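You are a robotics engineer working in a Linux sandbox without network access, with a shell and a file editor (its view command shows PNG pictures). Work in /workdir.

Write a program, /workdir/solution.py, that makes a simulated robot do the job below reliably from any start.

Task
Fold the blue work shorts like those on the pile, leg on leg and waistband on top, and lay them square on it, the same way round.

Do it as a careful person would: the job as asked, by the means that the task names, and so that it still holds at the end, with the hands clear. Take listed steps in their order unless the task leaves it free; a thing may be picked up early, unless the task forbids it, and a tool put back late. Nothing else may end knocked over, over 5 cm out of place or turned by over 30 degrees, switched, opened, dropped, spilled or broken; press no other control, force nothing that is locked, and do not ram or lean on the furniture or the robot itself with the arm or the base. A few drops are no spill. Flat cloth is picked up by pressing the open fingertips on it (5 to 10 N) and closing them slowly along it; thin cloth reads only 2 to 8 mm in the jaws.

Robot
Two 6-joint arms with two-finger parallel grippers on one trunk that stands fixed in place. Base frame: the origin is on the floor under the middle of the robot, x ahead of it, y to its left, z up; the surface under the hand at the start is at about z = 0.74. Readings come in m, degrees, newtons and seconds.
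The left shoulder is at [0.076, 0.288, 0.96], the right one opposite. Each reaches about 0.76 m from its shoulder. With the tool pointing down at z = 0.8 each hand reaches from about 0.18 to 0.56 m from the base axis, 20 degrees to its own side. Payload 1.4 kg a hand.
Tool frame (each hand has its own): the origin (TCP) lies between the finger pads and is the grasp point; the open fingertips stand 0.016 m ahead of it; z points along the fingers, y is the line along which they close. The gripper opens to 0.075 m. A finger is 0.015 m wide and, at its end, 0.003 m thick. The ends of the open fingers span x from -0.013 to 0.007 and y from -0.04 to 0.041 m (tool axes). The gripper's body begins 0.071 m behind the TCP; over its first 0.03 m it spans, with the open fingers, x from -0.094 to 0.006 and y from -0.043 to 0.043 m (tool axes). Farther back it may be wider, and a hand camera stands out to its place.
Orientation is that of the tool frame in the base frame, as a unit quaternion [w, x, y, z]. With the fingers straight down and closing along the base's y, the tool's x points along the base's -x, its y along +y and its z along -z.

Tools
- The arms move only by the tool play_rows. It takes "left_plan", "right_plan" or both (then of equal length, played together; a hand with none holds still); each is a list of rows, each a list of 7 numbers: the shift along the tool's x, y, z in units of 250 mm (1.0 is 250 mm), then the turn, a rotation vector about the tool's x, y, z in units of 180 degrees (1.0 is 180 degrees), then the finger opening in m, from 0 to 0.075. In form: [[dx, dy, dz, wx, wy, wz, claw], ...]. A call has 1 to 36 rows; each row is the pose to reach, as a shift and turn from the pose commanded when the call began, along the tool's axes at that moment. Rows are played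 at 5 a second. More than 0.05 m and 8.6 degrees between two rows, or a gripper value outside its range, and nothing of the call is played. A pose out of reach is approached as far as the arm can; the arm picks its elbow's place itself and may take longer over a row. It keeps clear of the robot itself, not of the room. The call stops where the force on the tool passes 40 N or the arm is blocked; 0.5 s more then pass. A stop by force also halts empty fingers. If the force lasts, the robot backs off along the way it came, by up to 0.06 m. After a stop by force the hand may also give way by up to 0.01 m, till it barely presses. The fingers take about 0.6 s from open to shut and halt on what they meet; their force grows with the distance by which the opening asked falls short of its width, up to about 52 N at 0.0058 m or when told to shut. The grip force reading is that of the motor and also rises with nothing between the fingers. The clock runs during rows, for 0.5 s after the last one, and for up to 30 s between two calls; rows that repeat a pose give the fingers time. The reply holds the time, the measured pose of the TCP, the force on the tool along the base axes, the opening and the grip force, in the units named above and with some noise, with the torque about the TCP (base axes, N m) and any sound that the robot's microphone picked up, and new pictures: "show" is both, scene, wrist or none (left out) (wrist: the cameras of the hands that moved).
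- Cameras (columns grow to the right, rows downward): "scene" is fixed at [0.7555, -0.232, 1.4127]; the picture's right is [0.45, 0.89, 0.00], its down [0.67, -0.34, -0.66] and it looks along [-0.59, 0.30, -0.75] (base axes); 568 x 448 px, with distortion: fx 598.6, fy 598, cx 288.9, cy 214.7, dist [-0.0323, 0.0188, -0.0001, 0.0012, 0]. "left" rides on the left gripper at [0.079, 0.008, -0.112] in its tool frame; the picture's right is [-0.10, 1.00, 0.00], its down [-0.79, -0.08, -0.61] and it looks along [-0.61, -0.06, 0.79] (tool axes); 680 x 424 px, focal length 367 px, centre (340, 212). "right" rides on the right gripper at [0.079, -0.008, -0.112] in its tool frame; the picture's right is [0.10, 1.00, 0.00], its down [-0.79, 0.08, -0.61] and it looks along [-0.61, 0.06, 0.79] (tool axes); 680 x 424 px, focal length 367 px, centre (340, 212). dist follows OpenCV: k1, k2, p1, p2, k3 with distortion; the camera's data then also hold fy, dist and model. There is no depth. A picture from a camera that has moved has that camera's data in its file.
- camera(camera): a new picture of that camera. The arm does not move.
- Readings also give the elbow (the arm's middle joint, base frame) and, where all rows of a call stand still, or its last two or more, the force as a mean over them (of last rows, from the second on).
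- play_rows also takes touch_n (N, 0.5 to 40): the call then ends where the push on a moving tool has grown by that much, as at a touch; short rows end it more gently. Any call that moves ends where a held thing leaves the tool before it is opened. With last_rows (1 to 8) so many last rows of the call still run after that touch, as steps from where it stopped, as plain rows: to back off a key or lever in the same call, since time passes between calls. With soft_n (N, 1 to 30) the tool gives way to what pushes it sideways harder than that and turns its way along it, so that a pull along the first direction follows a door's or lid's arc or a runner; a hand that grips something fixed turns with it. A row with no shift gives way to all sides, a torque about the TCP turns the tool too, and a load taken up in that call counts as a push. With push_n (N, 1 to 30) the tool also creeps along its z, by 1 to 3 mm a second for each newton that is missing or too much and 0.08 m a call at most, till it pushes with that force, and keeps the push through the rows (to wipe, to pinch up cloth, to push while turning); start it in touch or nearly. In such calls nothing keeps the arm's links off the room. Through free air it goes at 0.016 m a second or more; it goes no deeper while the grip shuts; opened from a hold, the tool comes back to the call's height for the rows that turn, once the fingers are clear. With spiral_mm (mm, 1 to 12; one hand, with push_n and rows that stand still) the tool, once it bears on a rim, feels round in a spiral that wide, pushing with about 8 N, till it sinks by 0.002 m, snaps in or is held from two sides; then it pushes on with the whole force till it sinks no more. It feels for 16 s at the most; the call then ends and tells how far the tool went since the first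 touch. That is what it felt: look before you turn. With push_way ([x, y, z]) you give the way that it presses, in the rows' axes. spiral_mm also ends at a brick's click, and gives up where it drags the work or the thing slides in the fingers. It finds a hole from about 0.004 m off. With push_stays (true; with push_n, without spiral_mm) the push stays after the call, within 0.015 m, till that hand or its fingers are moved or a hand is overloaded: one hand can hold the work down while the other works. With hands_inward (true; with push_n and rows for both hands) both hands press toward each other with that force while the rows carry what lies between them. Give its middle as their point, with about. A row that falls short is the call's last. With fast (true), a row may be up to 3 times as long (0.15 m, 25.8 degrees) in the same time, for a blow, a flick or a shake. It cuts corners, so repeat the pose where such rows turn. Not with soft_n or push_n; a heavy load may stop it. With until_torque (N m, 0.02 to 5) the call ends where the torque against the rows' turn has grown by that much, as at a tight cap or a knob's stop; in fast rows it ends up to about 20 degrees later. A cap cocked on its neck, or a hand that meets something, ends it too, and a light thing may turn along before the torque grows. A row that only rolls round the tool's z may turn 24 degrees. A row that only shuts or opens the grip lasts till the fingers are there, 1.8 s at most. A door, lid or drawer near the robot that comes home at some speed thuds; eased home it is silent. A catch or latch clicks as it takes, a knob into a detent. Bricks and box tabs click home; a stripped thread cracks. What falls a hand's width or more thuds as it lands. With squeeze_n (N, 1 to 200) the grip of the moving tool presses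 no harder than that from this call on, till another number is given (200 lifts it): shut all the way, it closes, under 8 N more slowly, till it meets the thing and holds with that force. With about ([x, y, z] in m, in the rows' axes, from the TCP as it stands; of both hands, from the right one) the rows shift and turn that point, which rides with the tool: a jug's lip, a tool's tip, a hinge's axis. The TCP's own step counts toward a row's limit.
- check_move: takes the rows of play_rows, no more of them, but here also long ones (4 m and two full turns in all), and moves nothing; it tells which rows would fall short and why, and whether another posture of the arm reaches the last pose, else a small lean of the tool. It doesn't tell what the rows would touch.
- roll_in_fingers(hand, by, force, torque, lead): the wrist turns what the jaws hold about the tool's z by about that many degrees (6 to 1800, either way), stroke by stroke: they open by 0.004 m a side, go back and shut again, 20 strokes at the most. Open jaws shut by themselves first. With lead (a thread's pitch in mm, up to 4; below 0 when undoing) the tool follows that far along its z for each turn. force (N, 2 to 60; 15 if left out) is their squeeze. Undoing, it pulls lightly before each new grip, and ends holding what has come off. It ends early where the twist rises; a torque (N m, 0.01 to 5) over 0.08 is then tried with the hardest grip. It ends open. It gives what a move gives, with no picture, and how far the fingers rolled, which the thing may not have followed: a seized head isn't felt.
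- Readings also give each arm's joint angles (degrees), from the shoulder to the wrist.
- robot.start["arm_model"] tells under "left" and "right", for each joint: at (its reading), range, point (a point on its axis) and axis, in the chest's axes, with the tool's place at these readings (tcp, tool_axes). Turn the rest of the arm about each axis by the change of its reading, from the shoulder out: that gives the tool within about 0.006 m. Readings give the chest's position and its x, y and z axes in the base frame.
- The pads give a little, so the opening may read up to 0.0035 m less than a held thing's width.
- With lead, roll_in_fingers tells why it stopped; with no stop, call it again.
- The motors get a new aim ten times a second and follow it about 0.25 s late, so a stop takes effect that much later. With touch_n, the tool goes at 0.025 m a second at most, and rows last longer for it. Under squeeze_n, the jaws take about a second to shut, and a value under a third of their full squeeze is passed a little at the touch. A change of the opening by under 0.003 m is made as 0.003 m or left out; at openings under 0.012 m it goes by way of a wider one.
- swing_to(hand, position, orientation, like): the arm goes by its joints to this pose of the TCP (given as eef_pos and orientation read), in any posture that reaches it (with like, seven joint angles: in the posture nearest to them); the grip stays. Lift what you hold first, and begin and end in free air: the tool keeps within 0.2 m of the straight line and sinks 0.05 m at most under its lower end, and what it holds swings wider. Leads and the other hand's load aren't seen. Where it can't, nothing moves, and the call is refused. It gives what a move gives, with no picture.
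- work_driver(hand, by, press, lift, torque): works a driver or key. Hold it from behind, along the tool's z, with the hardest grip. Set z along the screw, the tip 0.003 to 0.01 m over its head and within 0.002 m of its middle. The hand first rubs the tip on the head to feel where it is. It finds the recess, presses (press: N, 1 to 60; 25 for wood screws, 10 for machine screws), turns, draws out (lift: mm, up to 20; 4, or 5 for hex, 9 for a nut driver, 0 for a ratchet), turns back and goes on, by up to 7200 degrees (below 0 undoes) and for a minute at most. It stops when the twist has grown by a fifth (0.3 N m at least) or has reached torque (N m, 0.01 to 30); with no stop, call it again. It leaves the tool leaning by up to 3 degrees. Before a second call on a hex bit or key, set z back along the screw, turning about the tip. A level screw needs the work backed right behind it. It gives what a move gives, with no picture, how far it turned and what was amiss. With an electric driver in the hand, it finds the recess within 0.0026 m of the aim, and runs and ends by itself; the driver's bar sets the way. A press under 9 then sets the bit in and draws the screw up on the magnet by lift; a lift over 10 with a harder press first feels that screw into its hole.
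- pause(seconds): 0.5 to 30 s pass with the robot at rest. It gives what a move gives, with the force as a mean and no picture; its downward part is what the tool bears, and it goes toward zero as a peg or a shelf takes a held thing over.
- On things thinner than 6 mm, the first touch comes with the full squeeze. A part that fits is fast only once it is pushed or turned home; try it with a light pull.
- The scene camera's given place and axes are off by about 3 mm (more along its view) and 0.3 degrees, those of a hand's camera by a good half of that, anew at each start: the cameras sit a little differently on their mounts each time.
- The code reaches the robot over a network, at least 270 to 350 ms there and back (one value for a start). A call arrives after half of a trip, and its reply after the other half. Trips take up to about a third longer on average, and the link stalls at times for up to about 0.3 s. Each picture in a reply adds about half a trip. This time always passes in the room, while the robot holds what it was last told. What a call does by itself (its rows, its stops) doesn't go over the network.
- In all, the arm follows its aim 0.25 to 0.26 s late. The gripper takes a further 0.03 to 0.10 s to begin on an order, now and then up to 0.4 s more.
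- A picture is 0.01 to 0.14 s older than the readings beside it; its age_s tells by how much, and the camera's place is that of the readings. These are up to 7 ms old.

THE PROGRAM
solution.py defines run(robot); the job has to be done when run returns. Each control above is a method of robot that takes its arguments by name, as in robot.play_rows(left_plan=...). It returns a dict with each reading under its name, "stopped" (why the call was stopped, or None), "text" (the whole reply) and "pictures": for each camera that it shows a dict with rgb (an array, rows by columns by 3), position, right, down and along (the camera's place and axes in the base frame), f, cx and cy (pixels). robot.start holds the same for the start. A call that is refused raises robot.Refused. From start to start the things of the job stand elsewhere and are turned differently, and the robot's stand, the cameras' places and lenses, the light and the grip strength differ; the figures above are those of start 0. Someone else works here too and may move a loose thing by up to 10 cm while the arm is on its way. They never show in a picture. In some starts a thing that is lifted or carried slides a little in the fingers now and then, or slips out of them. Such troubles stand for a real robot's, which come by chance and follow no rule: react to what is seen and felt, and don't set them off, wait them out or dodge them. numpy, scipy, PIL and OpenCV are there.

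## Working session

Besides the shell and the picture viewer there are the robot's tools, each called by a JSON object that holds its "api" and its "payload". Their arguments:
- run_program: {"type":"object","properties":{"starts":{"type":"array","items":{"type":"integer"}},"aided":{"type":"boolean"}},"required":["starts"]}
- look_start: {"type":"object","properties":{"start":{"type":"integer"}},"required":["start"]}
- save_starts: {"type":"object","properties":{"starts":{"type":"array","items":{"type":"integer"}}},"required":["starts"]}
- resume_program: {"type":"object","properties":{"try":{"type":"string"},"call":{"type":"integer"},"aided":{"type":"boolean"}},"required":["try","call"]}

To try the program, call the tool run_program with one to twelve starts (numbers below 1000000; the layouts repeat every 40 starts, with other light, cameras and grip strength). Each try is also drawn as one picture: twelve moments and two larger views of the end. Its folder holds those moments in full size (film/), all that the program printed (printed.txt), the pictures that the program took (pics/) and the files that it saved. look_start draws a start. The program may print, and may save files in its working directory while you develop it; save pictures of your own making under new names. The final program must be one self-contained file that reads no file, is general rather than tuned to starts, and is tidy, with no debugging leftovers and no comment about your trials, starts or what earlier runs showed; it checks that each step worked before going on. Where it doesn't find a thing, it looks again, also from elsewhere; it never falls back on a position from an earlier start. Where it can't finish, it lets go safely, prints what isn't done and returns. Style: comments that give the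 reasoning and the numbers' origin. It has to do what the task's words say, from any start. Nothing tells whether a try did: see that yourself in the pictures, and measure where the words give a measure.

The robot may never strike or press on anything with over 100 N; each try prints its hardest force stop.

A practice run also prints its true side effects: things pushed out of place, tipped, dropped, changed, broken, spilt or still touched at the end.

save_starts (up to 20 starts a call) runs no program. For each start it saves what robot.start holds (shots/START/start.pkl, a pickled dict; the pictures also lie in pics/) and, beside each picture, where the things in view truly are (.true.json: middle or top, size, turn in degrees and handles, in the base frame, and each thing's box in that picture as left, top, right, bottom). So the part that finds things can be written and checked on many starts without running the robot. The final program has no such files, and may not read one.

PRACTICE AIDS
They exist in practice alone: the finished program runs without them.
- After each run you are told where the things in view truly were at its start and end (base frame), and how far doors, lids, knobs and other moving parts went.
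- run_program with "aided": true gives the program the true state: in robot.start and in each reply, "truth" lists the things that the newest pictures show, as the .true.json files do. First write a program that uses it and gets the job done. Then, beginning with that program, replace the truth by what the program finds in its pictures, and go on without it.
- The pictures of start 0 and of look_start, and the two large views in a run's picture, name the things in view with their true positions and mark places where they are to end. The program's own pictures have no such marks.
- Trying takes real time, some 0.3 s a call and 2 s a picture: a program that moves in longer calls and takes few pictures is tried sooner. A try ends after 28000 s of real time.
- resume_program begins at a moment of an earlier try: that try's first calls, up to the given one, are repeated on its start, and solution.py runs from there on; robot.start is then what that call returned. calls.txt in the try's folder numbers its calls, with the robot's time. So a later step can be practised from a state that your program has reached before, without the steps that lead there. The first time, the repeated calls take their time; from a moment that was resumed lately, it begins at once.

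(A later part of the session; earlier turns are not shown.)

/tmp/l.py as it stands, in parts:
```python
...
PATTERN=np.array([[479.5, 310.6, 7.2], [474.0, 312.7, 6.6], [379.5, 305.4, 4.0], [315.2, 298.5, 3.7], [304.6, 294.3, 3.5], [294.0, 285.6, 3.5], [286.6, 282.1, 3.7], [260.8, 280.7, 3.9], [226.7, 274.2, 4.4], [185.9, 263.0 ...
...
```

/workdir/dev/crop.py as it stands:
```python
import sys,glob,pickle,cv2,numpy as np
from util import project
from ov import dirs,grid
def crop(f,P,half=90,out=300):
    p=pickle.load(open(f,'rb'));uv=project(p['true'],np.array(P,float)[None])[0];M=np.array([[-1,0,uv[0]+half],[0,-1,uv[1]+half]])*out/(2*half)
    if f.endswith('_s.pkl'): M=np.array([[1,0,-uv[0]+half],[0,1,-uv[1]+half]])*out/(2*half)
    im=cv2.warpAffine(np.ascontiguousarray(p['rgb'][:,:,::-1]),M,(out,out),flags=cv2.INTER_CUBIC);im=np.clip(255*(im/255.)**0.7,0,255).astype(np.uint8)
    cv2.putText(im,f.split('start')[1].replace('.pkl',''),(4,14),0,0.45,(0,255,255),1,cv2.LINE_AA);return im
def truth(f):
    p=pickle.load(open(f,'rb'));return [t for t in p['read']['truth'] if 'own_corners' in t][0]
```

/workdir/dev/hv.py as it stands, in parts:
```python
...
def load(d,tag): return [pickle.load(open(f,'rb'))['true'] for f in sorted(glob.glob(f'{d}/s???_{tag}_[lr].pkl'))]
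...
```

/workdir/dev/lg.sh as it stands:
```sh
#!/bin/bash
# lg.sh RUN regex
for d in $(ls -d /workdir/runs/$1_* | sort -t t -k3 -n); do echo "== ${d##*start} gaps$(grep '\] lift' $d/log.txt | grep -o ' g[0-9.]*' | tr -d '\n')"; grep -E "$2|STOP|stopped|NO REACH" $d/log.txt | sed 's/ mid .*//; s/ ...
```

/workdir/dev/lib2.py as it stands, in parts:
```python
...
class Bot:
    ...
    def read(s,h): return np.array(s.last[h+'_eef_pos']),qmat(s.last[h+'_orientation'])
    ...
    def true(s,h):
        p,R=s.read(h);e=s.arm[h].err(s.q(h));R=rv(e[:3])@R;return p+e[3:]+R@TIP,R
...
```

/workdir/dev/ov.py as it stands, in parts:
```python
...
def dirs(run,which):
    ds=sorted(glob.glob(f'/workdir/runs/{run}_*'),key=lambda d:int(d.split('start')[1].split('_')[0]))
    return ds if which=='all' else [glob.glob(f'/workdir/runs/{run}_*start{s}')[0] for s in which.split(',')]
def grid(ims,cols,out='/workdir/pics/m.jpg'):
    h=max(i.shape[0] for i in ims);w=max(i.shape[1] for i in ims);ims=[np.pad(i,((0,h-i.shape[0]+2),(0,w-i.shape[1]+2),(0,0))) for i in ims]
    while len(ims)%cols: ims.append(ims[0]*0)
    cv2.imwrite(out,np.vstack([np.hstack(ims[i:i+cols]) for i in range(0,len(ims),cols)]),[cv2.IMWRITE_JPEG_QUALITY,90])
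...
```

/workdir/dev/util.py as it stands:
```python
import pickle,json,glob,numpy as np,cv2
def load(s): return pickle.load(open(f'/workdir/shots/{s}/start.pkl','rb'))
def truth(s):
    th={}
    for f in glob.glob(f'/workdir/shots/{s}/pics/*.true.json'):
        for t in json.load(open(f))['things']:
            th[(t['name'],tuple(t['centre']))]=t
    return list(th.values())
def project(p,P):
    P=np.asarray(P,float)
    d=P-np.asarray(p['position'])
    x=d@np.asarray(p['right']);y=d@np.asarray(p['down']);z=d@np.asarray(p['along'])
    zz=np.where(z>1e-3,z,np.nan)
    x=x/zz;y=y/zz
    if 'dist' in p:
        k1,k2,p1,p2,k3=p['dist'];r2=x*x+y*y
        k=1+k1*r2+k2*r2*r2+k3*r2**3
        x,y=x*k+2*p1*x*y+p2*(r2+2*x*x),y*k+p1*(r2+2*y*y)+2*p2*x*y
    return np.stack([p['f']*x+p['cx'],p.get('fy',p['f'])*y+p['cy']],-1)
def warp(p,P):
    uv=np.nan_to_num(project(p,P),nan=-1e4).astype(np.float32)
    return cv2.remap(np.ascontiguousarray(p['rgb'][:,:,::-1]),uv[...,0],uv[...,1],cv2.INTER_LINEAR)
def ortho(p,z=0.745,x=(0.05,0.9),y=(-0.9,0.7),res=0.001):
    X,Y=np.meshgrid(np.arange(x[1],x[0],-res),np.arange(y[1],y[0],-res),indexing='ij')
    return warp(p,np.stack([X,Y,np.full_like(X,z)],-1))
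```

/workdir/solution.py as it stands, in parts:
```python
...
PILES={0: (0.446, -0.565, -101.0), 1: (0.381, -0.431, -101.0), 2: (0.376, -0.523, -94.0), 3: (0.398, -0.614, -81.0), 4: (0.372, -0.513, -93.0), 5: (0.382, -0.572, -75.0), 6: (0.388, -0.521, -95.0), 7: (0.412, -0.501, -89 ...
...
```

View /workdir/pics/m1.jpg

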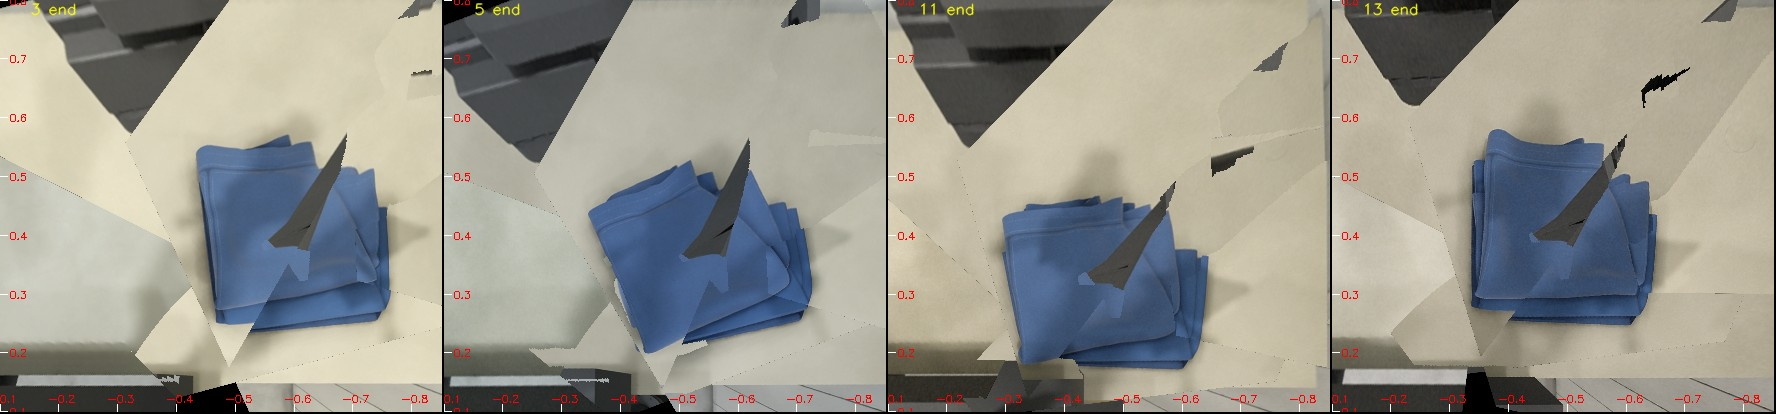

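View /workdir/pics/m.jpg

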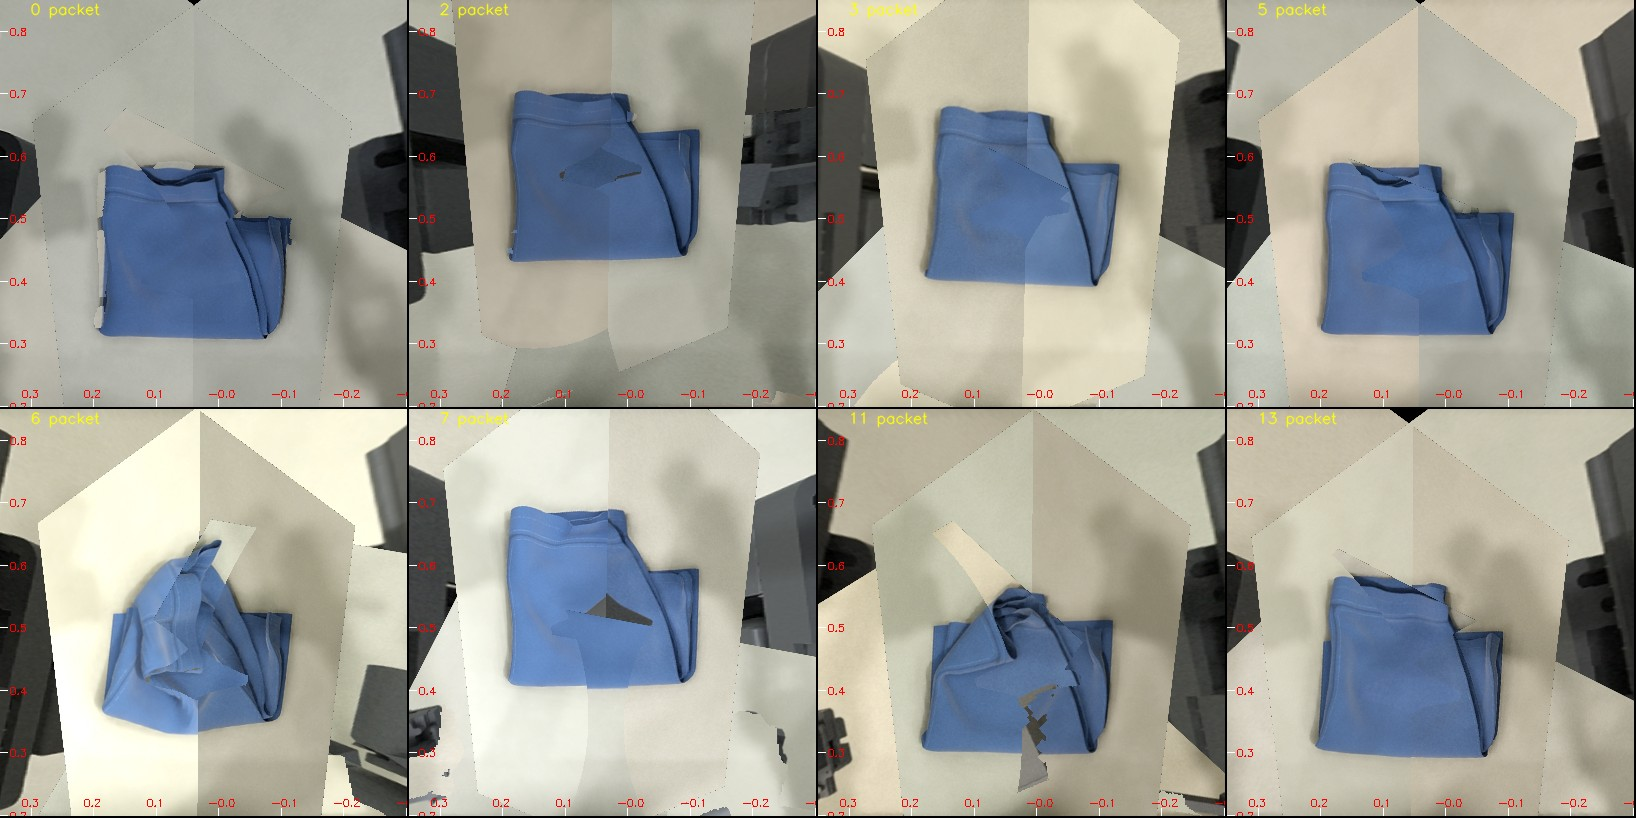

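```bash
cd /workdir/dev; grep -h STOP ../runs/*/log.txt | cut -c1-110 | sed 's/[0-9.]\+/#/g' | sort | uniq -c | sort -rn | head -12
cat > q1.py <<'E'
import pickle,glob,numpy as np,json
np.set_printoptions(precision=3,suppress=True,linewidth=200)
exec(open('piles.txt').read())
p=pickle.load(open('/workdir/runs/012_start3/s028_end_s.pkl','rb'))
for t in p['read']['truth']: print(t)
# offset of lower pair
out=[]
for f in sorted(glob.glob('/workdir/shots/*/pics/*true.json'))+sorted(glob.glob('/workdir/shots/*/*true.json')):
    T=json.load(open(f));T=T if isinstance(T,list) else T.get('things',T)
    P=[t for t in T if 'folded' in t['name']]
    if len(P)==2:
        P.sort(key=lambda t:-t.get('centre',t.get('middle'))[2]);a,b=P;an=np.radians(a['yaw_deg'] if 'yaw_deg' in a else a['yaw'])+np.pi/2
        d=np.array(b['centre'])-a['centre'];out.append((f.split('/')[3],round(d[0]*np.cos(an)+d[1]*np.sin(an),3),round(-d[0]*np.sin(an)+d[1]*np.cos(an),3),round([v for k,v in b.items() if 'yaw' in k][0]-[v for k,v in a.items() if 'yaw' in k][0],1)))
print(sorted(set(out)))
# pile moved?
for d in sorted(glob.glob('/workdir/runs/0*')):
    k=int(d.split('start')[1].split('_')[0]);m=0
    for f in glob.glob(d+'/s???_*.pkl'):
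        T=pickle.load(open(f,'rb'))['read'].get('truth',[])
        for t in T:
            if 'folded' in t['name'] and t['centre'][2]>0.757: m=max(m,np.hypot(*(np.array(t['centre'][:2])-PILES[k%40][:2])))
    if m>0.004: print(d,round(m,3))
E
python3 q1.py
```

```text
     13 STOP  ['right hand out of reach, approached as far as the arm can: row # (row #: joint # at its end (# is at
     11 STOP  ['right hand out of reach, approached as far as the arm can: row # (row #: joint # at its end (# is at t
      8 STOP  ['left hand out of reach, approached as far as the arm can: row # (row #: the arm would meet the other a
      6 STOP  ['left hand out of reach, approached as far as the arm can: row # (row #: the arm would meet the other
      6 STOP  ["left hand out of reach, approached as far as the arm can: row # (row #: the arm can't take that pose f
      5 STOP stopped in row # (right hand): the force on the tool passed its limit at # N (the reading []
      4 STOP  ["right hand out of reach, approached as far as the arm can: row # (row #: the arm would meet the robo
      3 STOP stopped in row # (left hand): the held thing left the tool; the commanded pose is now the  []
      3 STOP  ["right hand out of reach, approached as far as the arm can: row # (row #: the arm can't take that pose 
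      2 STOP  ['right hand out of reach, approached as far as the arm can: row # (row #: the arm would meet the other 
      2 STOP  ["left hand out of reach, approached as far as the arm can: row # (row #: the arm would meet the robot's
      1 STOP stopped in row # (right hand): the held thing left the tool; the commanded pose is now the []
{'name': 'blue work shorts', 'centre': [0.414, -0.575, 0.782], 'corners': [[0.326, -0.733, 0.793], [0.533, -0.703, 0.762], [0.545, -0.43, 0.779], [0.277, -0.459, 0.791]], 'top_z': 0.805, 'own_corners': [[0.533, -0.703, 0.762], [0.507, -0.727, 0.787], [0.573, -0.592, 0.76], [0.554, -0.625, 0.778]], 'lies_open': 0.3, 'neck': [0.546, -0.445, 0.792]}
{'name': 'folded blue shorts', 'centre': [0.398, -0.614, 0.764], 'size': [0.317, 0.278, 0.016], 'yaw': -81.0, 'tilt': 0, 'foot_top_z': [0.756, 0.772]}
{'name': 'folded blue shorts', 'centre': [0.381, -0.613, 0.748], 'size': [0.317, 0.278, 0.016], 'yaw': -84.0, 'tilt': 0, 'foot_top_z': [0.737, 0.758]}
[('0', np.float64(-0.017), np.float64(0.008), -3.0), ('1', np.float64(-0.017), np.float64(0.008), -3.0), ('10', np.float64(-0.019), np.float64(-0.001), -2.0), ('11', np.float64(-0.02), np.float64(-0.003), -3.0), ('13', np.float64(-0.02), np.float64(-0.003), -3.0), ('14', np.float64(-0.018), np.float64(0.01), -3.0), ('2', np.float64(-0.02), np.float64(0.004), -3.0), ('21', np.float64(-0.02), np.float64(-0.002), -3.0), ('23', np.float64(-0.02), np.float64(-0.001), -2.0), ('24', np.float64(-0.013), np.float64(0.013), -3.0), ('26', np.float64(-0.019), np.float64(0.006), -2.0), ('29', np.float64(-0.017), np.float64(0.004), -3.0), ('3', np.float64(-0.017), np.float64(0.004), -3.0), ('30', np.float64(-0.02), np.float64(0.006), -2.0), ('31', np.float64(-0.021), np.float64(0.001), -2.0), ('32', np.float64(-0.02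), np.float64(-0.0), -3.0), ('33', np.float64(-0.019), np.float64(-0.001), -3.0), ('34', np.float64(-0.019), np.float64(0.0), -2.0), ('39', np.float64(-0.018), np.float64(0.004), -3.0), ('4', np.float64(-0.021), np.float64(0.003), -3.0), ('5', np.float64(-0.017), np.float64(0.009), -2.0), ('6', np.float64(-0.02), np.float64(0.005), -3.0), ('7', np.float64(-0.02), np.float64(-0.003), -2.0), ('8', np.float64(-0.016), np.float64(0.006), -3.0), ('9', np.float64(-0.02), np.float64(-0.001), -3.0)]Traceback (most recent call last):
  File "/workdir/dev/q1.py", line 21, in <module>
    if 'folded' in t['name'] and t['centre'][2]>0.757: m=max(m,np.hypot(*(np.array(t['centre'][:2])-PILES[k%40][:2])))
                                                                                                    ~~~~~^^^^^^
KeyError: 16
```

```bash
cd /workdir/dev; cat piles.txt; cat > q2.py <<'E'
import pickle,glob,numpy as np,json
for d in sorted(glob.glob('/workdir/runs/0*')):
    L=[]
    for f in sorted(glob.glob(d+'/s???_*.pkl')):
        T=pickle.load(open(f,'rb')).get('read',{}).get('truth',[])
        L+=[t['centre'][:2] for t in T if 'folded' in t['name'] and t['centre'][2]>0.757]
    if L and np.ptp(L,axis=0).max()>0.003: print(d,np.ptp(L,axis=0))
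E
python3 q2.py; grep -B1 -A1 'held thing' ../runs/*/log.txt | cut -c1-190; cat ../runs/012_start3/log.txt | cut -c1-170 | grep -v '^     T' | head -70
```

```text
PILES={0: (0.446, -0.565, -101.0), 1: (0.381, -0.431, -101.0), 2: (0.376, -0.523, -94.0), 3: (0.398, -0.614, -81.0), 4: (0.372, -0.513, -93.0), 5: (0.382, -0.572, -75.0), 6: (0.388, -0.521, -95.0), 7: (0.412, -0.501, -89.0), 8: (0.441, -0.465, -77.0), 9: (0.402, -0.512, -90.0), 10: (0.395, -0.617, -88.0), 11: (0.333, -0.494, -89.0), 13: (0.4, -0.506, -89.0), 14: (0.452, -0.412, -73.0), 21: (0.425, -0.629, -88.0), 23: (0.407, -0.531, -91.0), 24: (0.39, -0.56, -107.0), 26: (0.401, -0.494, -97.0), 29: (0.417, -0.55, -81.0), 30: (0.401, -0.491, -96.0), 31: (0.366, -0.589, -93.0), 32: (0.403, -0.397, -91.0), 33: (0.336, -0.47, -88.0), 34: (0.425, -0.456, -86.0), 39: (0.434, -0.422, -80.0)}
/workdir/runs/007_start9 [0.023 0.005]
../runs/007_start3/log.txt-     truth [[0.465, -0.229, 0.747], [0.675, 0.262, 0.747], [0.356, 0.017, 0.778], [0.404, 0.035, 0.75]] [0.407, 0.169, 0.756] 0.79 0.41
../runs/007_start3/log.txt:TEXT ["left joints allow a turn about the tool's z of: [200.0, -40.0]", "right joints allow a turn about the tool's z of: [0.0, -230.0]", 'stopped in row 7 (left h
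../runs/007_start3/log.txt:STOP stopped in row 7 (left hand): the held thing left the tool; the commanded pose is now the  []
../runs/007_start3/log.txt-[41.4|332] pinch l p=[0.44  0.146 0.777] e=[0. 0. 0.] r=0.0 F=[0.8, 0.6, 2.3] gap=0.0283 q=[ 6 45 98 35 62 76]
--
../runs/008_start3/log.txt-     T HR(765 -246 744) HL(540 318 743) WL(316 -107 746) WR(287 -143 750) N(277 42 742) top 0.769 open 0.73
../runs/008_start3/log.txt:STOP stopped in row 5 (right hand): the held thing left the tool; the commanded pose is now the []
../runs/008_start3/log.txt-[47.0|258] pinch |l [328 26 748] e[0 0 0] r0 F[1 0 3] g8.4 q[ 41 31 119 15 67 -74] |r [344 -75 751] e[0 0 0] r0 F[2 0 2] g6.1 q[ 32 34 113 34 65 -106]
--
../runs/011_start2/log.txt-     T HR(666 -132 744) HL(360 430 743) WL(218 -19 771) WR(208 -35 748) N(186 154 748) top 0.771 open 0.72
../runs/011_start2/log.txt:STOP stopped in row 5 (left hand): the held thing left the tool; the commanded pose is now the  []
../runs/011_start2/log.txt-[42.3|554] pinch |l [367 383 741] e[0 0 0] r0 F[2 1 1] g5.8 q[-20 35 114 32 89 38]
--
../runs/011_start7/log.txt-     T HR(665 -132 744) HL(356 419 744) WL(218 -30 773) WR(212 -32 747) N(189 150 756) top 0.773 open 0.7
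../runs/011_start7/log.txt:STOP stopped in row 5 (left hand): the held thing left the tool; the commanded pose is now the  []
../runs/011_start7/log.txt-[41.8|603] pinch |l [368 382 740] e[0 0 0] r0 F[ 0 -1 2] g7.0 q[-21 35 114 33 87 38]
[1.8|3] survey |l [222 171 984] e[2 0 0] r0 F[ 0 -1 0] g75.0 q[ 30 0 102 85 86 30] |r [ 224 -268 985] e[4 0 1] r0 F[2 1 0] g75.0 q[ 8 -6 108 87 89 8]
[5.3|8] survey |l [418 233 951] e[-2 2 -3] r0 F[-2 0 0] g75.0 q[ 16 25 76 78 90 -59] |r [ 416 -326 952] e[-4 3 -2] r0 F[-1 1 0] g75.0 q[ 2 21 82 77 90 -73]
[8.4|13] survey |l [499 172 864] e[-1 1 0] r0 F[-2 0 0] g75.0 q[16 46 62 64 91 6] |r [ 499 -267 866] e[-1 1 2] r0 F[4 0 2] g75.0 q[ 4 41 70 61 89 -6]
cal left [ 0.512  1.073 -0.97   2.298  2.062  2.873 -0.192 -0.169 -0.012] [-4.381 -0.57  -2.4  ] [0.732 0.989 0.95  1.   ]
cal right [-0.079  0.634 -0.427  0.138  0.05  -0.066 -0.105 -0.116 -0.025] [-1.393  1.557 -2.256] [0.589 0.688 0.899 0.956]
[10.6|15] overS |l [391 103 786] e[ 1 3 -4] r1 F[ 2 -1 0] g50.0 q[30 42 87 49 88 -3] |r [ 422 -229 790] e[-2 0 0] r0 F[-3 0 0] g50.2 q[11 39 93 48 90 0]
[17.0|107] slide |l [406 398 785] e[ 0 -3 -5] r1 F[3 0 0] g50.0 q[-17 37 96 45 88 -3] |r [421 57 784] e[-2 -2 -7] r1 F[-3 -3 -2] g50.2 q[45 65 44 62 90 0]
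S slid HR(437 -347 4) HL(460 314 2) WL(27 186 5) WR(24 -209 10) N(23 -14 2) top 0.775 mid [0.431, 0.179, 0.744]
[20.1|112] over |l [223 341 792] e[ 1 -1 -1] r1 F[2 1 0] g40.9 q[-11 22 129 47 90 -9] |r [ 301 -299 949] e[ 1 1 -1] r0 F[1 1 1] g75.0 q[ 6 -4 112 70 88 -54]
[22.9|127] press |l [228 342 741] e[ 6 0 -6] r2 F[1 1 6] g39.9 q[-11 30 131 34 90 -9]
[25.1|152] pinch |l [229 326 741] e[ 6 4 -5] r2 F[1 1 6] g7.3 q[ -7 30 131 34 90 -6]
[26.8|169] lift |l [222 323 774] e[-1 1 -2] r0 F[ 0 0 -2] g7.1 q[ -7 24 131 42 89 -6]
[31.0|202] fold |l [233 3 754] e[1 4 0] r1 F[-1 1 0] g7.1 q[46 47 94 50 73 46]
[33.3|221] rel |l [236 -47 821] e[ 1 3 -3] r1 F[-2 1 0] g30.2 q[50 47 76 67 72 50]
S W HR(414 -332 4) HL(189 256 3) WL(-8 -172 34) WR(-14 -195 9) N(-17 -4 8) top 0.774 mid [0.403, 0.108, 0.746]
[37.2|225] overH |l [392 392 791] e[-2 -3 1] r1 F[-3 -2 0] g50.2 q[-20 32 104 42 88 32]
[39.9|234] press |l [393 395 738] e[-1 0 -4] r0 F[-1 0 9] g50.2 q[-20 39 106 33 88 32]
[43.0|260] pinch |l [392 394 738] e[-2 -1 -4] r1 F[-1 0 8] g8.4 q[-20 39 106 33 88 33]
[44.9|279] lift |l [390 392 770] e[-3 -3 -2] r1 F[ 0 0 -2] g4.4 q[-20 35 105 39 88 33]
[50.9|336] hem |l [ 612 -101 761] e[1 3 7] r1 F[-7 5 2] g4.2 q[33 76 39 18 86 35]
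[53.7|363] relH |l [ 571 -113 825] e[ 1 1 -3] r1 F[ 4 -3 -1] g30.2 q[36 58 62 10 86 38]
S H HR(437 -340 3) HL(416 -323 35) WL(-4 -176 32) WR(-19 -189 9) N(-8 2 10) top 0.784 mid [0.438, 0.033, 0.746]
[57.2|375] half |l [433 230 954] e[ 3 -2 -1] r1 F[0 0 0] g0.0 q[ 15 27 72 78 88 -65] |r [ 429 -149 956] e[-1 -1 1] r1 F[-2 -2 -1] g0.0 q[ 27 34 61 84 90 -51]
[60.1|377] overP |l [504 29 811] e[-2 1 0] r0 F[-7 4 0] g50.0 q[31 62 44 59 88 -2]
[64.0|401] push |l [556 24 810] e[ 2 -3 -2] r0 F[-3 2 -1] g50.0 q[29 64 41 51 87 -4]
S pushed HR(492 -315 3) HL(470 -301 34) WL(39 -179 32) WR(24 -193 9) N(26 -1 9) top 0.782 mid [0.465, 0.032, 0.746]
[67.1|404] over2 |l [270 52 808] e[ 0 -2 -2] r1 F[ 2 -1 -1] g65.9 q[ 54 26 108 43 88 -40] |r [ 301 -298 952] e[1 2 2] r0 F[2 1 1] g75.0 q[ 7 -4 111 71 88 -53]
[69.8|416] press |l [266 52 742] e[-3 -1 -4] r1 F[-1 0 14] g63.2 q[ 54 35 113 30 87 -40]
[72.6|449] pinch |l [277 57 741] e[-24 5 -5] r5 F[-4 0 17] g7.8 q[ 50 38 107 36 85 -43]
[74.8|478] lift |l [296 55 782] e[-5 3 -4] r2 F[ 0 0 -1] g7.8 q[ 50 33 105 41 87 -44]
[77.8|503] f2a |l [272 65 935] e[ 2 -2 -5] r0 F[ 2 0 -1] g7.8 q[ 52 16 92 70 88 -42]
S up HR(365 -297 3) HL(341 -285 35) WL(12 -163 215) WR(3 -161 179) N(-19 -53 156) top 0.96 mid [0.39, 0.044, 0.809]
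uh-ub 0.3252987910821171
[82.2|570] f2b |l [584 57 768] e[-8 -3 -2] r2 F[-9 4 1] g7.6 q[ 31 70 41 49 97 -64]
[85.4|612] rel2 |l [671 58 823] e[-3 0 -7] r1 F[-7 5 0] g35.5 q[ 29 69 42 29 106 -71]
[87.9|624] packet |l [484 213 947] e[-1 2 -8] r1 F[-4 0 -4] g0.0 q[ 16 40 54 82 88 -64] |r [ 483 -170 957] e[-1 -1 2] r0 F[-3 -3 -2] g0.0 q[ 22 40 52 82 90 -56]
S packet HR(366 -297 3) HL(342 -295 27) WL(439 -185 9) WR(424 -189 37) N(442 -11 25) top 0.784 mid [0.518, 0.039, 0.751]
packet [ 0.386 -0.115] -3.85910366967542 [0.279 0.29 ] corner 0.0038964143259923615
[91.0|627] overP |r [471 6 812] e[-3 -4 1] r0 F[3 2 0] g69.9 q[37 60 48 60 93 15]
[96.7|701] slide2 |r [ 532 -270 802] e[ 1 3 -6] r1 F[ 5 1 -2] g69.9 q[ 6 65 42 74 90 -28]
S slide2 HR(317 207 3) HL(295 205 26) WL(380 324 8) WR(365 318 36) N(370 495 26) top 0.783 mid [0.563, -0.215, 0.751]
[99.0|705] slid2 |r [ 519 -434 951] e[ 1 3 -4] r1 F[ 0 0 -2] g0.0 q[-11 45 45 85 91 -90]
[102.0|709] slid2 |r [ 383 -298 953] e[ 0 -1 -2] r0 F[0 1 0] g0.0 q[ 2 20 83 77 90 -8]
packet [ 0.469 -0.397] 9.0 [0.283 0.301] corner 0.008649842693030261
[105.4|713] over3 |r [ 496 -351 821] e[-2 3 1] r1 F[-6 2 -1] g60.1 q[-11 47 70 63 90 59]
[108.0|727] press |r [ 495 -354 743] e[-3 0 -9] r1 F[1 0 9] g59.8 q[-11 54 76 50 90 59]
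[110.6|776] pinch |r [ 507 -346 745] e[-20 3 -7] r5 F[-4 0 11] g11.1 q[-10 61 63 61 90 61]
[112.5|815] lift |r [ 524 -346 776] e[-4 2 -6] r1 F[ 0 0 -1] g11.1 q[-10 58 60 63 90 61]
[115.7|859] drag1 |r [ 431 -558 816] e[0 4 1] r0 F[-5 6 -1] g11.1 q[-38 55 57 68 90 34]
[118.4|899] drag2 |r [ 357 -706 791] e[ 7 16 -1] r3 F[-4 8 0] g11.1 q[-56 65 43 65 88 15]
[121.4|925] rel3 |r [ 301 -727 863] e[ 2 3 -7] r1 F[ 0 0 -1] g35.1 q[-61 57 42 73 90 10]
NO REACH [ 0.366 -0.781  0.97 ]
STOP  ['right hand out of reach, approached as far as the arm can: row 18 (row 18: joint 6 at its end (1 is at the shoulder); short by 0.003 m and 6.0 degrees)']
[126.5|930] end |r [ 360 -773 960] e[0 0 0] r0 F[0 0 0] g3.8 q[ -47 36 123 -63 112 -117]
[130.1|934] end |r [ 229 -640 970] e[-1 0 0] r1 F[ 0 1 -1] g0.0 q[-58 27 69 84 91 -67]
[133.4|938] end |r [ 341 -455 969] e[-1 -2 -1] r1 F[0 0 1] g0.0 q[-33 18 82 80 90 38]
S end HR(119 -109 22) HL(90 -129 47) WL(176 -6 20) WR(152 -35 38) N(173 144 52) top 0.805 mid [0.414, -0.575, 0.782]
```

```bash
cd /workdir/dev; python3 mont.py 012 0,3,6 3 560 overH_l; cp ../pics/m.jpg ../pics/m1.jpg; python3 ov.py 012 0,2,3,7 4 0.1,0.8,-0.3,0.35,0.0016,0.75 half; ./lg.sh 012 'S W|S H|S slid '
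```

```text
== 0 gaps g6.8 g3.4 g7.8 g8.4
S slid HR(469 -325 3) HL(471 307 2) WL(20 184 5) WR(21 -210 10) N(18 -14 2) top 0.757
S W HR(448 -313 3) HL(181 244 3) WL(-5 -185 35) WR(-14 -192 8) N(-13 -5 12) top 0.775
S H HR(460 -327 2) HL(453 -283 28) WL(1 -193 32) WR(-14 -190 8) N(-2 -3 15) top 0.773
== 2 gaps g4.9 g5.5 g10.4 g6.4
S slid HR(467 -326 4) HL(482 294 2) WL(4 184 5) WR(13 -209 10) N(8 -15 2) top 0.757
S W HR(451 -324 4) HL(200 236 2) WL(-2 -190 33) WR(-11 -196 7) N(-13 -9 14) top 0.773
S H HR(456 -325 4) HL(440 -307 34) WL(1 -189 32) WR(-12 -195 8) N(-11 -6 14) top 0.78
NO REACH [ 0.307 -0.678  0.97 ]
STOP  ['right hand : row 14 (row 14: joint 6 at its end (1 is at the shoulder); short by 0.007 m and 8.0 degrees)']
== 3 gaps g7.1 g4.4 g7.8 g11.1
S slid HR(437 -347 4) HL(460 314 2) WL(27 186 5) WR(24 -209 10) N(23 -14 2) top 0.775
S W HR(414 -332 4) HL(189 256 3) WL(-8 -172 34) WR(-14 -195 9) N(-17 -4 8) top 0.774
S H HR(437 -340 3) HL(416 -323 35) WL(-4 -176 32) WR(-19 -189 9) N(-8 2 10) top 0.784
NO REACH [ 0.366 -0.781  0.97 ]
STOP  ['right hand : row 18 (row 18: joint 6 at its end (1 is at the shoulder); short by 0.003 m and 6.0 degrees)']
== 5 gaps g7.0 g3.5 g7.8 g6.6
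S slid HR(467 -326 4) HL(468 308 2) WL(24 189 5) WR(16 -206 10) N(16 -11 2) top 0.765
S W HR(453 -310 4) HL(188 251 3) WL(-9 -170 35) WR(-11 -191 9) N(-12 -1 10) top 0.775
S H HR(464 -315 2) HL(455 -258 23) WL(3 -181 33) WR(-12 -188 8) N(-2 3 11) top 0.773
NO REACH [ 0.367 -0.741  0.97 ]
STOP  ['right hand : row 14 (row 14: joint 6 at its end (1 is at the shoulder); short by 0.007 m and 10.0 degrees)']
== 6 gaps g8.0 g4.0 g6.3 g7.1
S slid HR(476 -326 5) HL(478 293 2) WL(5 176 5) WR(17 -218 10) N(9 -23 2) top 0.757
S W HR(456 -319 4) HL(214 251 3) WL(-1 -173 34) WR(-11 -190 8) N(-8 -1 11) top 0.774
S H HR(474 -336 2) HL(463 -295 43) WL(23 -186 31) WR(0 -193 8) N(19 -3 13) top 0.783
STOP  ["right hand : row 1 (row 1: the arm can't take that pose from this posture; short by 0.008 m and 0.0 degrees)"]
stopped lift
== 7 gaps g6.1 g3.7 g9.0 g9.1
S slid HR(471 -327 4) HL(478 298 2) WL(7 182 5) WR(16 -212 10) N(10 -17 2) top 0.757
S W HR(452 -323 4) HL(194 245 2) WL(0 -192 33) WR(-10 -195 8) N(-14 -11 16) top 0.773
S H HR(453 -325 3) HL(438 -298 23) WL(4 -198 29) WR(-11 -195 8) N(-11 -10 17) top 0.774
STOP  ["right hand : row 3 (row 3: the arm can't take that pose from this posture; short by 0.009 m and 0.0 degrees)"]
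stopped lift
== 11 gaps g6.3 g4.2 g9.3 g6.9
S slid HR(465 -335 5) HL(485 295 2) WL(12 188 5) WR(9 -206 10) N(10 -11 2) top 0.757
S W HR(457 -322 4) HL(192 245 2) WL(-1 -187 32) WR(-9 -194 7) N(-11 -6 13) top 0.772
S H HR(470 -335 3) HL(451 -303 35) WL(8 -189 31) WR(-4 -196 8) N(6 -5 13) top 0.775
NO REACH [ 0.278 -0.655  0.97 ]
STOP  ['right hand : row 16 (row 16: joint 6 at its end (1 is at the shoulder); short by 0.003 m and 5.0 degrees)']
== 13 gaps g7.0 g4.4 g8.0 g10.3
S slid HR(469 -324 4) HL(483 293 2) WL(7 184 5) WR(13 -209 10) N(9 -15 2) top 0.757
S W HR(454 -318 4) HL(205 245 3) WL(-11 -172 33) WR(-12 -191 8) N(-10 -2 10) top 0.773
S H HR(465 -330 2) HL(454 -319 34) WL(4 -181 33) WR(-8 -190 8) N(4 1 11) top 0.775
NO REACH [ 0.345 -0.667  0.97 ]
STOP  ['right hand : row 20 (row 20: joint 6 at its end (1 is at the shoulder); short by 0.003 m and 4.0 degrees)']
```

View /workdir/pics/m1.jpg

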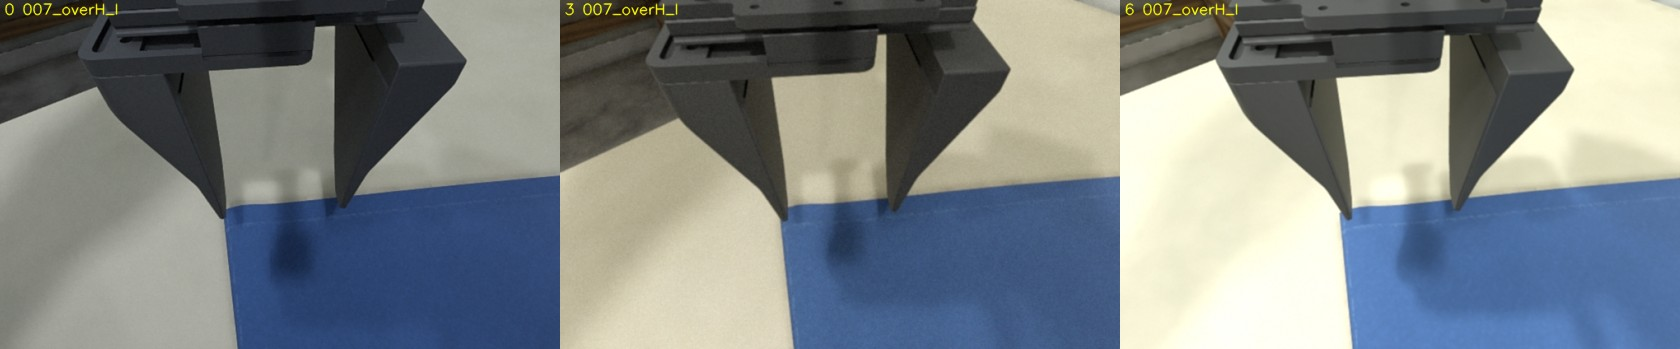

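View /workdir/pics/m.jpg

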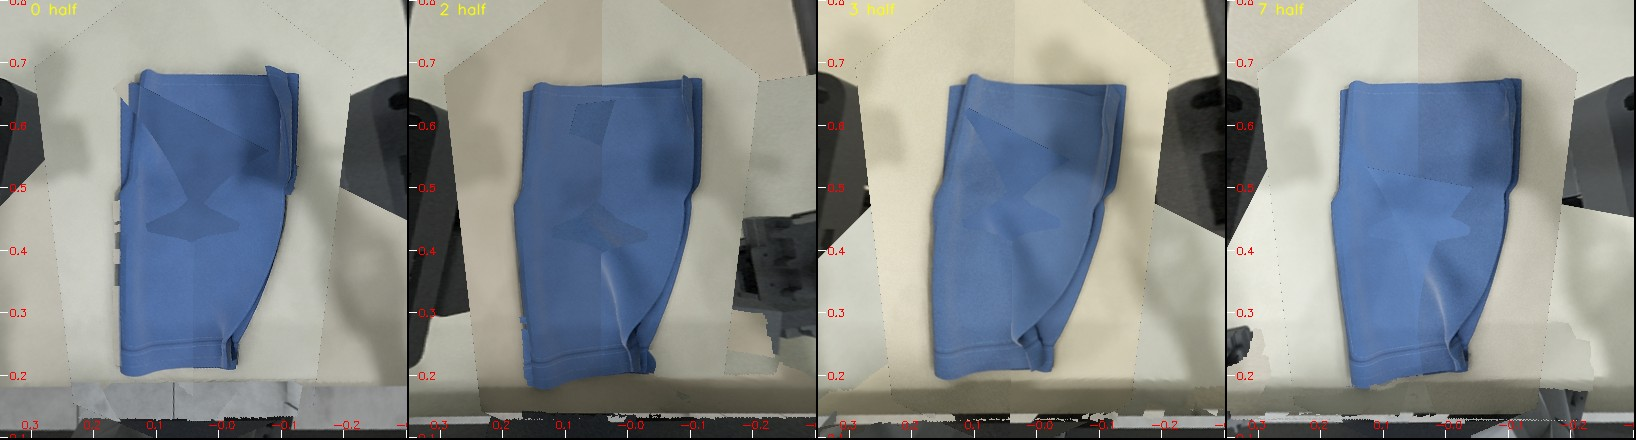

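```bash
cd /workdir/dev; cat > q3.py <<'E'
from crop import *
ims=[]
for s in (0,2,7):
    d=dirs('012',str(s))[0]
    for c in 'rl':
        f=glob.glob(d+f'/s???_half_{c}.pkl')[0];t=truth(f)['own_corners']
        ims.append(crop(f,np.array(t[1])+[-0.05,0,0],80,300));
    f=glob.glob(d+f'/s???_half_r.pkl')[0];ims.append(crop(f,np.array(t[2])+[0.04,0,0],80,300))
    f=glob.glob(d+f'/s???_half_s.pkl')[0];ims.append(crop(f,np.array(t[2])+[0.04,0,0],80,300));ims.append(crop(f,np.array(t[1])+[-0.05,0,0],80,300))
grid(ims,5)
E
python3 q3.py
```

```text
(no output)
```

View /workdir/pics/m.jpg

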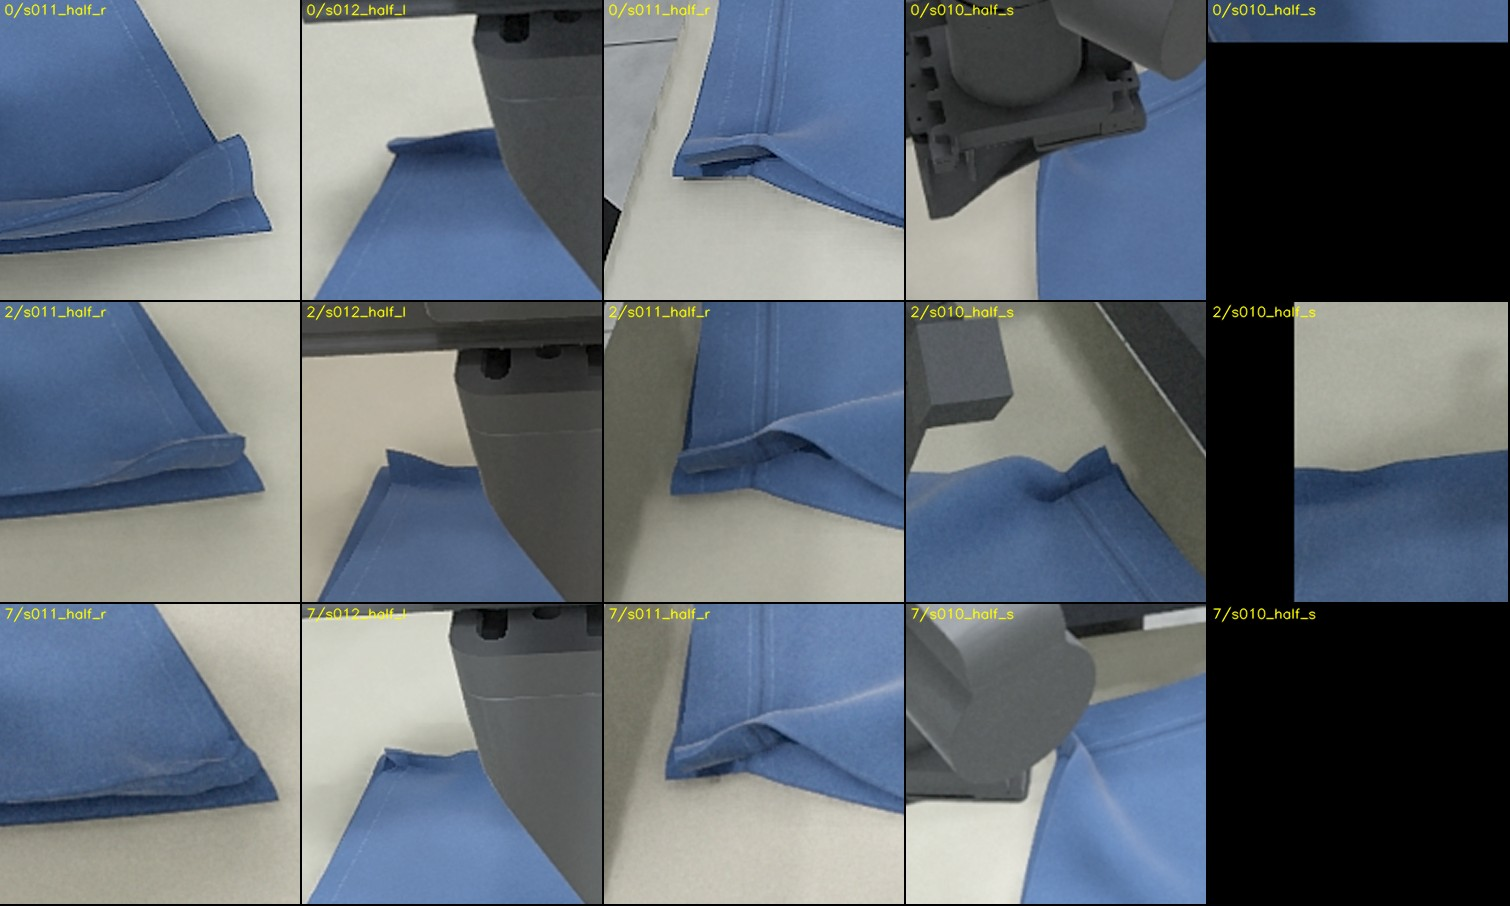

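```bash
mkdir -p /workdir/d2 && cd /workdir/d2 && cat > sym.py <<'E'
import numpy as np
exec(open('../dev/pattern.txt').read())
P=PATTERN*1000;P[:,1]+=2.5
L=P[P[:,1]>0];R=P[P[:,1]<0]*[1,-1,1]
print(np.round(L,1).tolist());print(np.round(R,1).tolist())
E
python3 sym.py; cat ../dev/util.py | head -30; python3 - <<'E'
import pickle
s=pickle.load(open('/workdir/shots/3/start.pkl','rb'));print(s.keys());print({k:(v if k!='rgb' else v.shape) for k,v in s['pictures']['scene'].items()});print({k:(v if k!='rgb' else v.shape) for k,v in s['pictures']['left'].items()})
E
nproc; free -g
```

```text
[[479.5, 313.1, 7.2], [474.0, 315.2, 6.6], [379.5, 307.9, 4.0], [315.2, 301.0, 3.7], [304.6, 296.8, 3.5], [294.0, 288.1, 3.5], [286.6, 284.6, 3.7], [260.8, 283.2, 3.9], [226.7, 276.7, 4.4], [185.9, 265.5, 4.7], [157.1, 255.2, 4.8], [94.9, 227.6, 4.7], [44.3, 199.4, 4.9], [35.0, 197.6, 5.1], [6.9, 198.2, 6.4], [3.3, 196.7, 6.6], [1.6, 193.9, 6.7], [0.9, 185.2, 5.9], [2.5, 150.6, 2.5], [292.4, 0.8, 1.7], [296.8, 7.7, 1.9], [316.9, 16.3, 2.3], [460.1, 32.8, 2.2], [468.2, 31.3, 3.0], [473.7, 33.7, 3.6], [478.5, 39.1, 4.3], [481.2, 48.3, 4.5], [480.0, 90.6, 4.3], [480.7, 270.5, 4.0], [483.0, 300.5, 7.1], [481.8, 309.0, 7.1]]
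[[2.1, 179.0, 9.1], [-2.8, 187.7, 7.8], [-1.7, 191.1, 8.3], [10.4, 194.9, 9.6], [43.9, 198.1, 5.9], [67.5, 212.7, 5.3], [106.5, 233.2, 5.2], [144.2, 250.1, 5.1], [179.3, 263.5, 4.9], [233.9, 278.5, 4.2], [267.6, 284.0, 3.8], [287.3, 284.9, 3.6], [304.3, 297.0, 3.5], [312.0, 300.5, 3.4], [470.7, 315.5, 6.5], [475.4, 315.2, 6.9], [479.8, 312.8, 6.9], [482.2, 305.6, 6.9], [479.8, 274.5, 4.3], [479.9, 53.5, 5.0], [477.9, 36.5, 3.3], [474.1, 34.0, 2.8], [402.7, 27.4, 2.5], [319.0, 17.3, 2.6], [300.7, 10.5, 2.4], [294.7, 5.3, 2.1]]
import pickle,json,glob,numpy as np,cv2
def load(s): return pickle.load(open(f'/workdir/shots/{s}/start.pkl','rb'))
def truth(s):
    th={}
    for f in glob.glob(f'/workdir/shots/{s}/pics/*.true.json'):
        for t in json.load(open(f))['things']:
            th[(t['name'],tuple(t['centre']))]=t
    return list(th.values())
def project(p,P):
    P=np.asarray(P,float)
    d=P-np.asarray(p['position'])
    x=d@np.asarray(p['right']);y=d@np.asarray(p['down']);z=d@np.asarray(p['along'])
    zz=np.where(z>1e-3,z,np.nan)
    x=x/zz;y=y/zz
    if 'dist' in p:
        k1,k2,p1,p2,k3=p['dist'];r2=x*x+y*y
        k=1+k1*r2+k2*r2*r2+k3*r2**3
        x,y=x*k+2*p1*x*y+p2*(r2+2*x*x),y*k+p1*(r2+2*y*y)+2*p2*x*y
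    return np.stack([p['f']*x+p['cx'],p.get('fy',p['f'])*y+p['cy']],-1)
def warp(p,P):
    uv=np.nan_to_num(project(p,P),nan=-1e4).astype(np.float32)
    return cv2.remap(np.ascontiguousarray(p['rgb'][:,:,::-1]),uv[...,0],uv[...,1],cv2.INTER_LINEAR)
def ortho(p,z=0.745,x=(0.05,0.9),y=(-0.9,0.7),res=0.001):
    X,Y=np.meshgrid(np.arange(x[1],x[0],-res),np.arange(y[1],y[0],-res),indexing='ij')
    return warp(p,np.stack([X,Y,np.full_like(X,z)],-1))
dict_keys(['stopped', 'text', 'clock', 'left_eef_pos', 'left_orientation', 'left_wrist_force', 'left_torque', 'left_finger_gap', 'left_grasp_force', 'left_joint angles', 'left_elbow', 'right_eef_pos', 'right_orientation', 'right_wrist_force', 'right_torque', 'right_finger_gap', 'right_grasp_force', 'right_joint angles', 'right_elbow', 'chest position', 'chest axes', 'pictures', 'arm_model'])
{'position': array([ 0.7337, -0.2835,  1.3886]), 'right': array([0.453 , 0.8915, 0.    ]), 'down': array([ 0.6356, -0.3229, -0.7012]), 'along': array([-0.6252,  0.3176, -0.7129]), 'f': 598.6, 'cx': 288.9, 'cy': 214.7, 'fy': 598.0, 'dist': array([-0.0323,  0.0188, -0.0001,  0.0012,  0.    ]), 'model': 'radial', 'age_s': 0.086, 'rgb': (448, 568, 3)}
{'position': array([0.1919, 0.0433, 1.0642]), 'right': array([ 0.1035,  0.9947, -0.0034]), 'down': array([ 0.7824, -0.0793,  0.6177]), 'along': array([ 0.6141, -0.0666, -0.7864]), 'f': 367.1, 'cx': 340.0, 'cy': 212.0, 'age_s': 0.026, 'rgb': (424, 680, 3)}
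2
               total        used        free      shared  buff/cache   available
Mem:               3           0           3           0           0           3
Swap:              0           0           0
```

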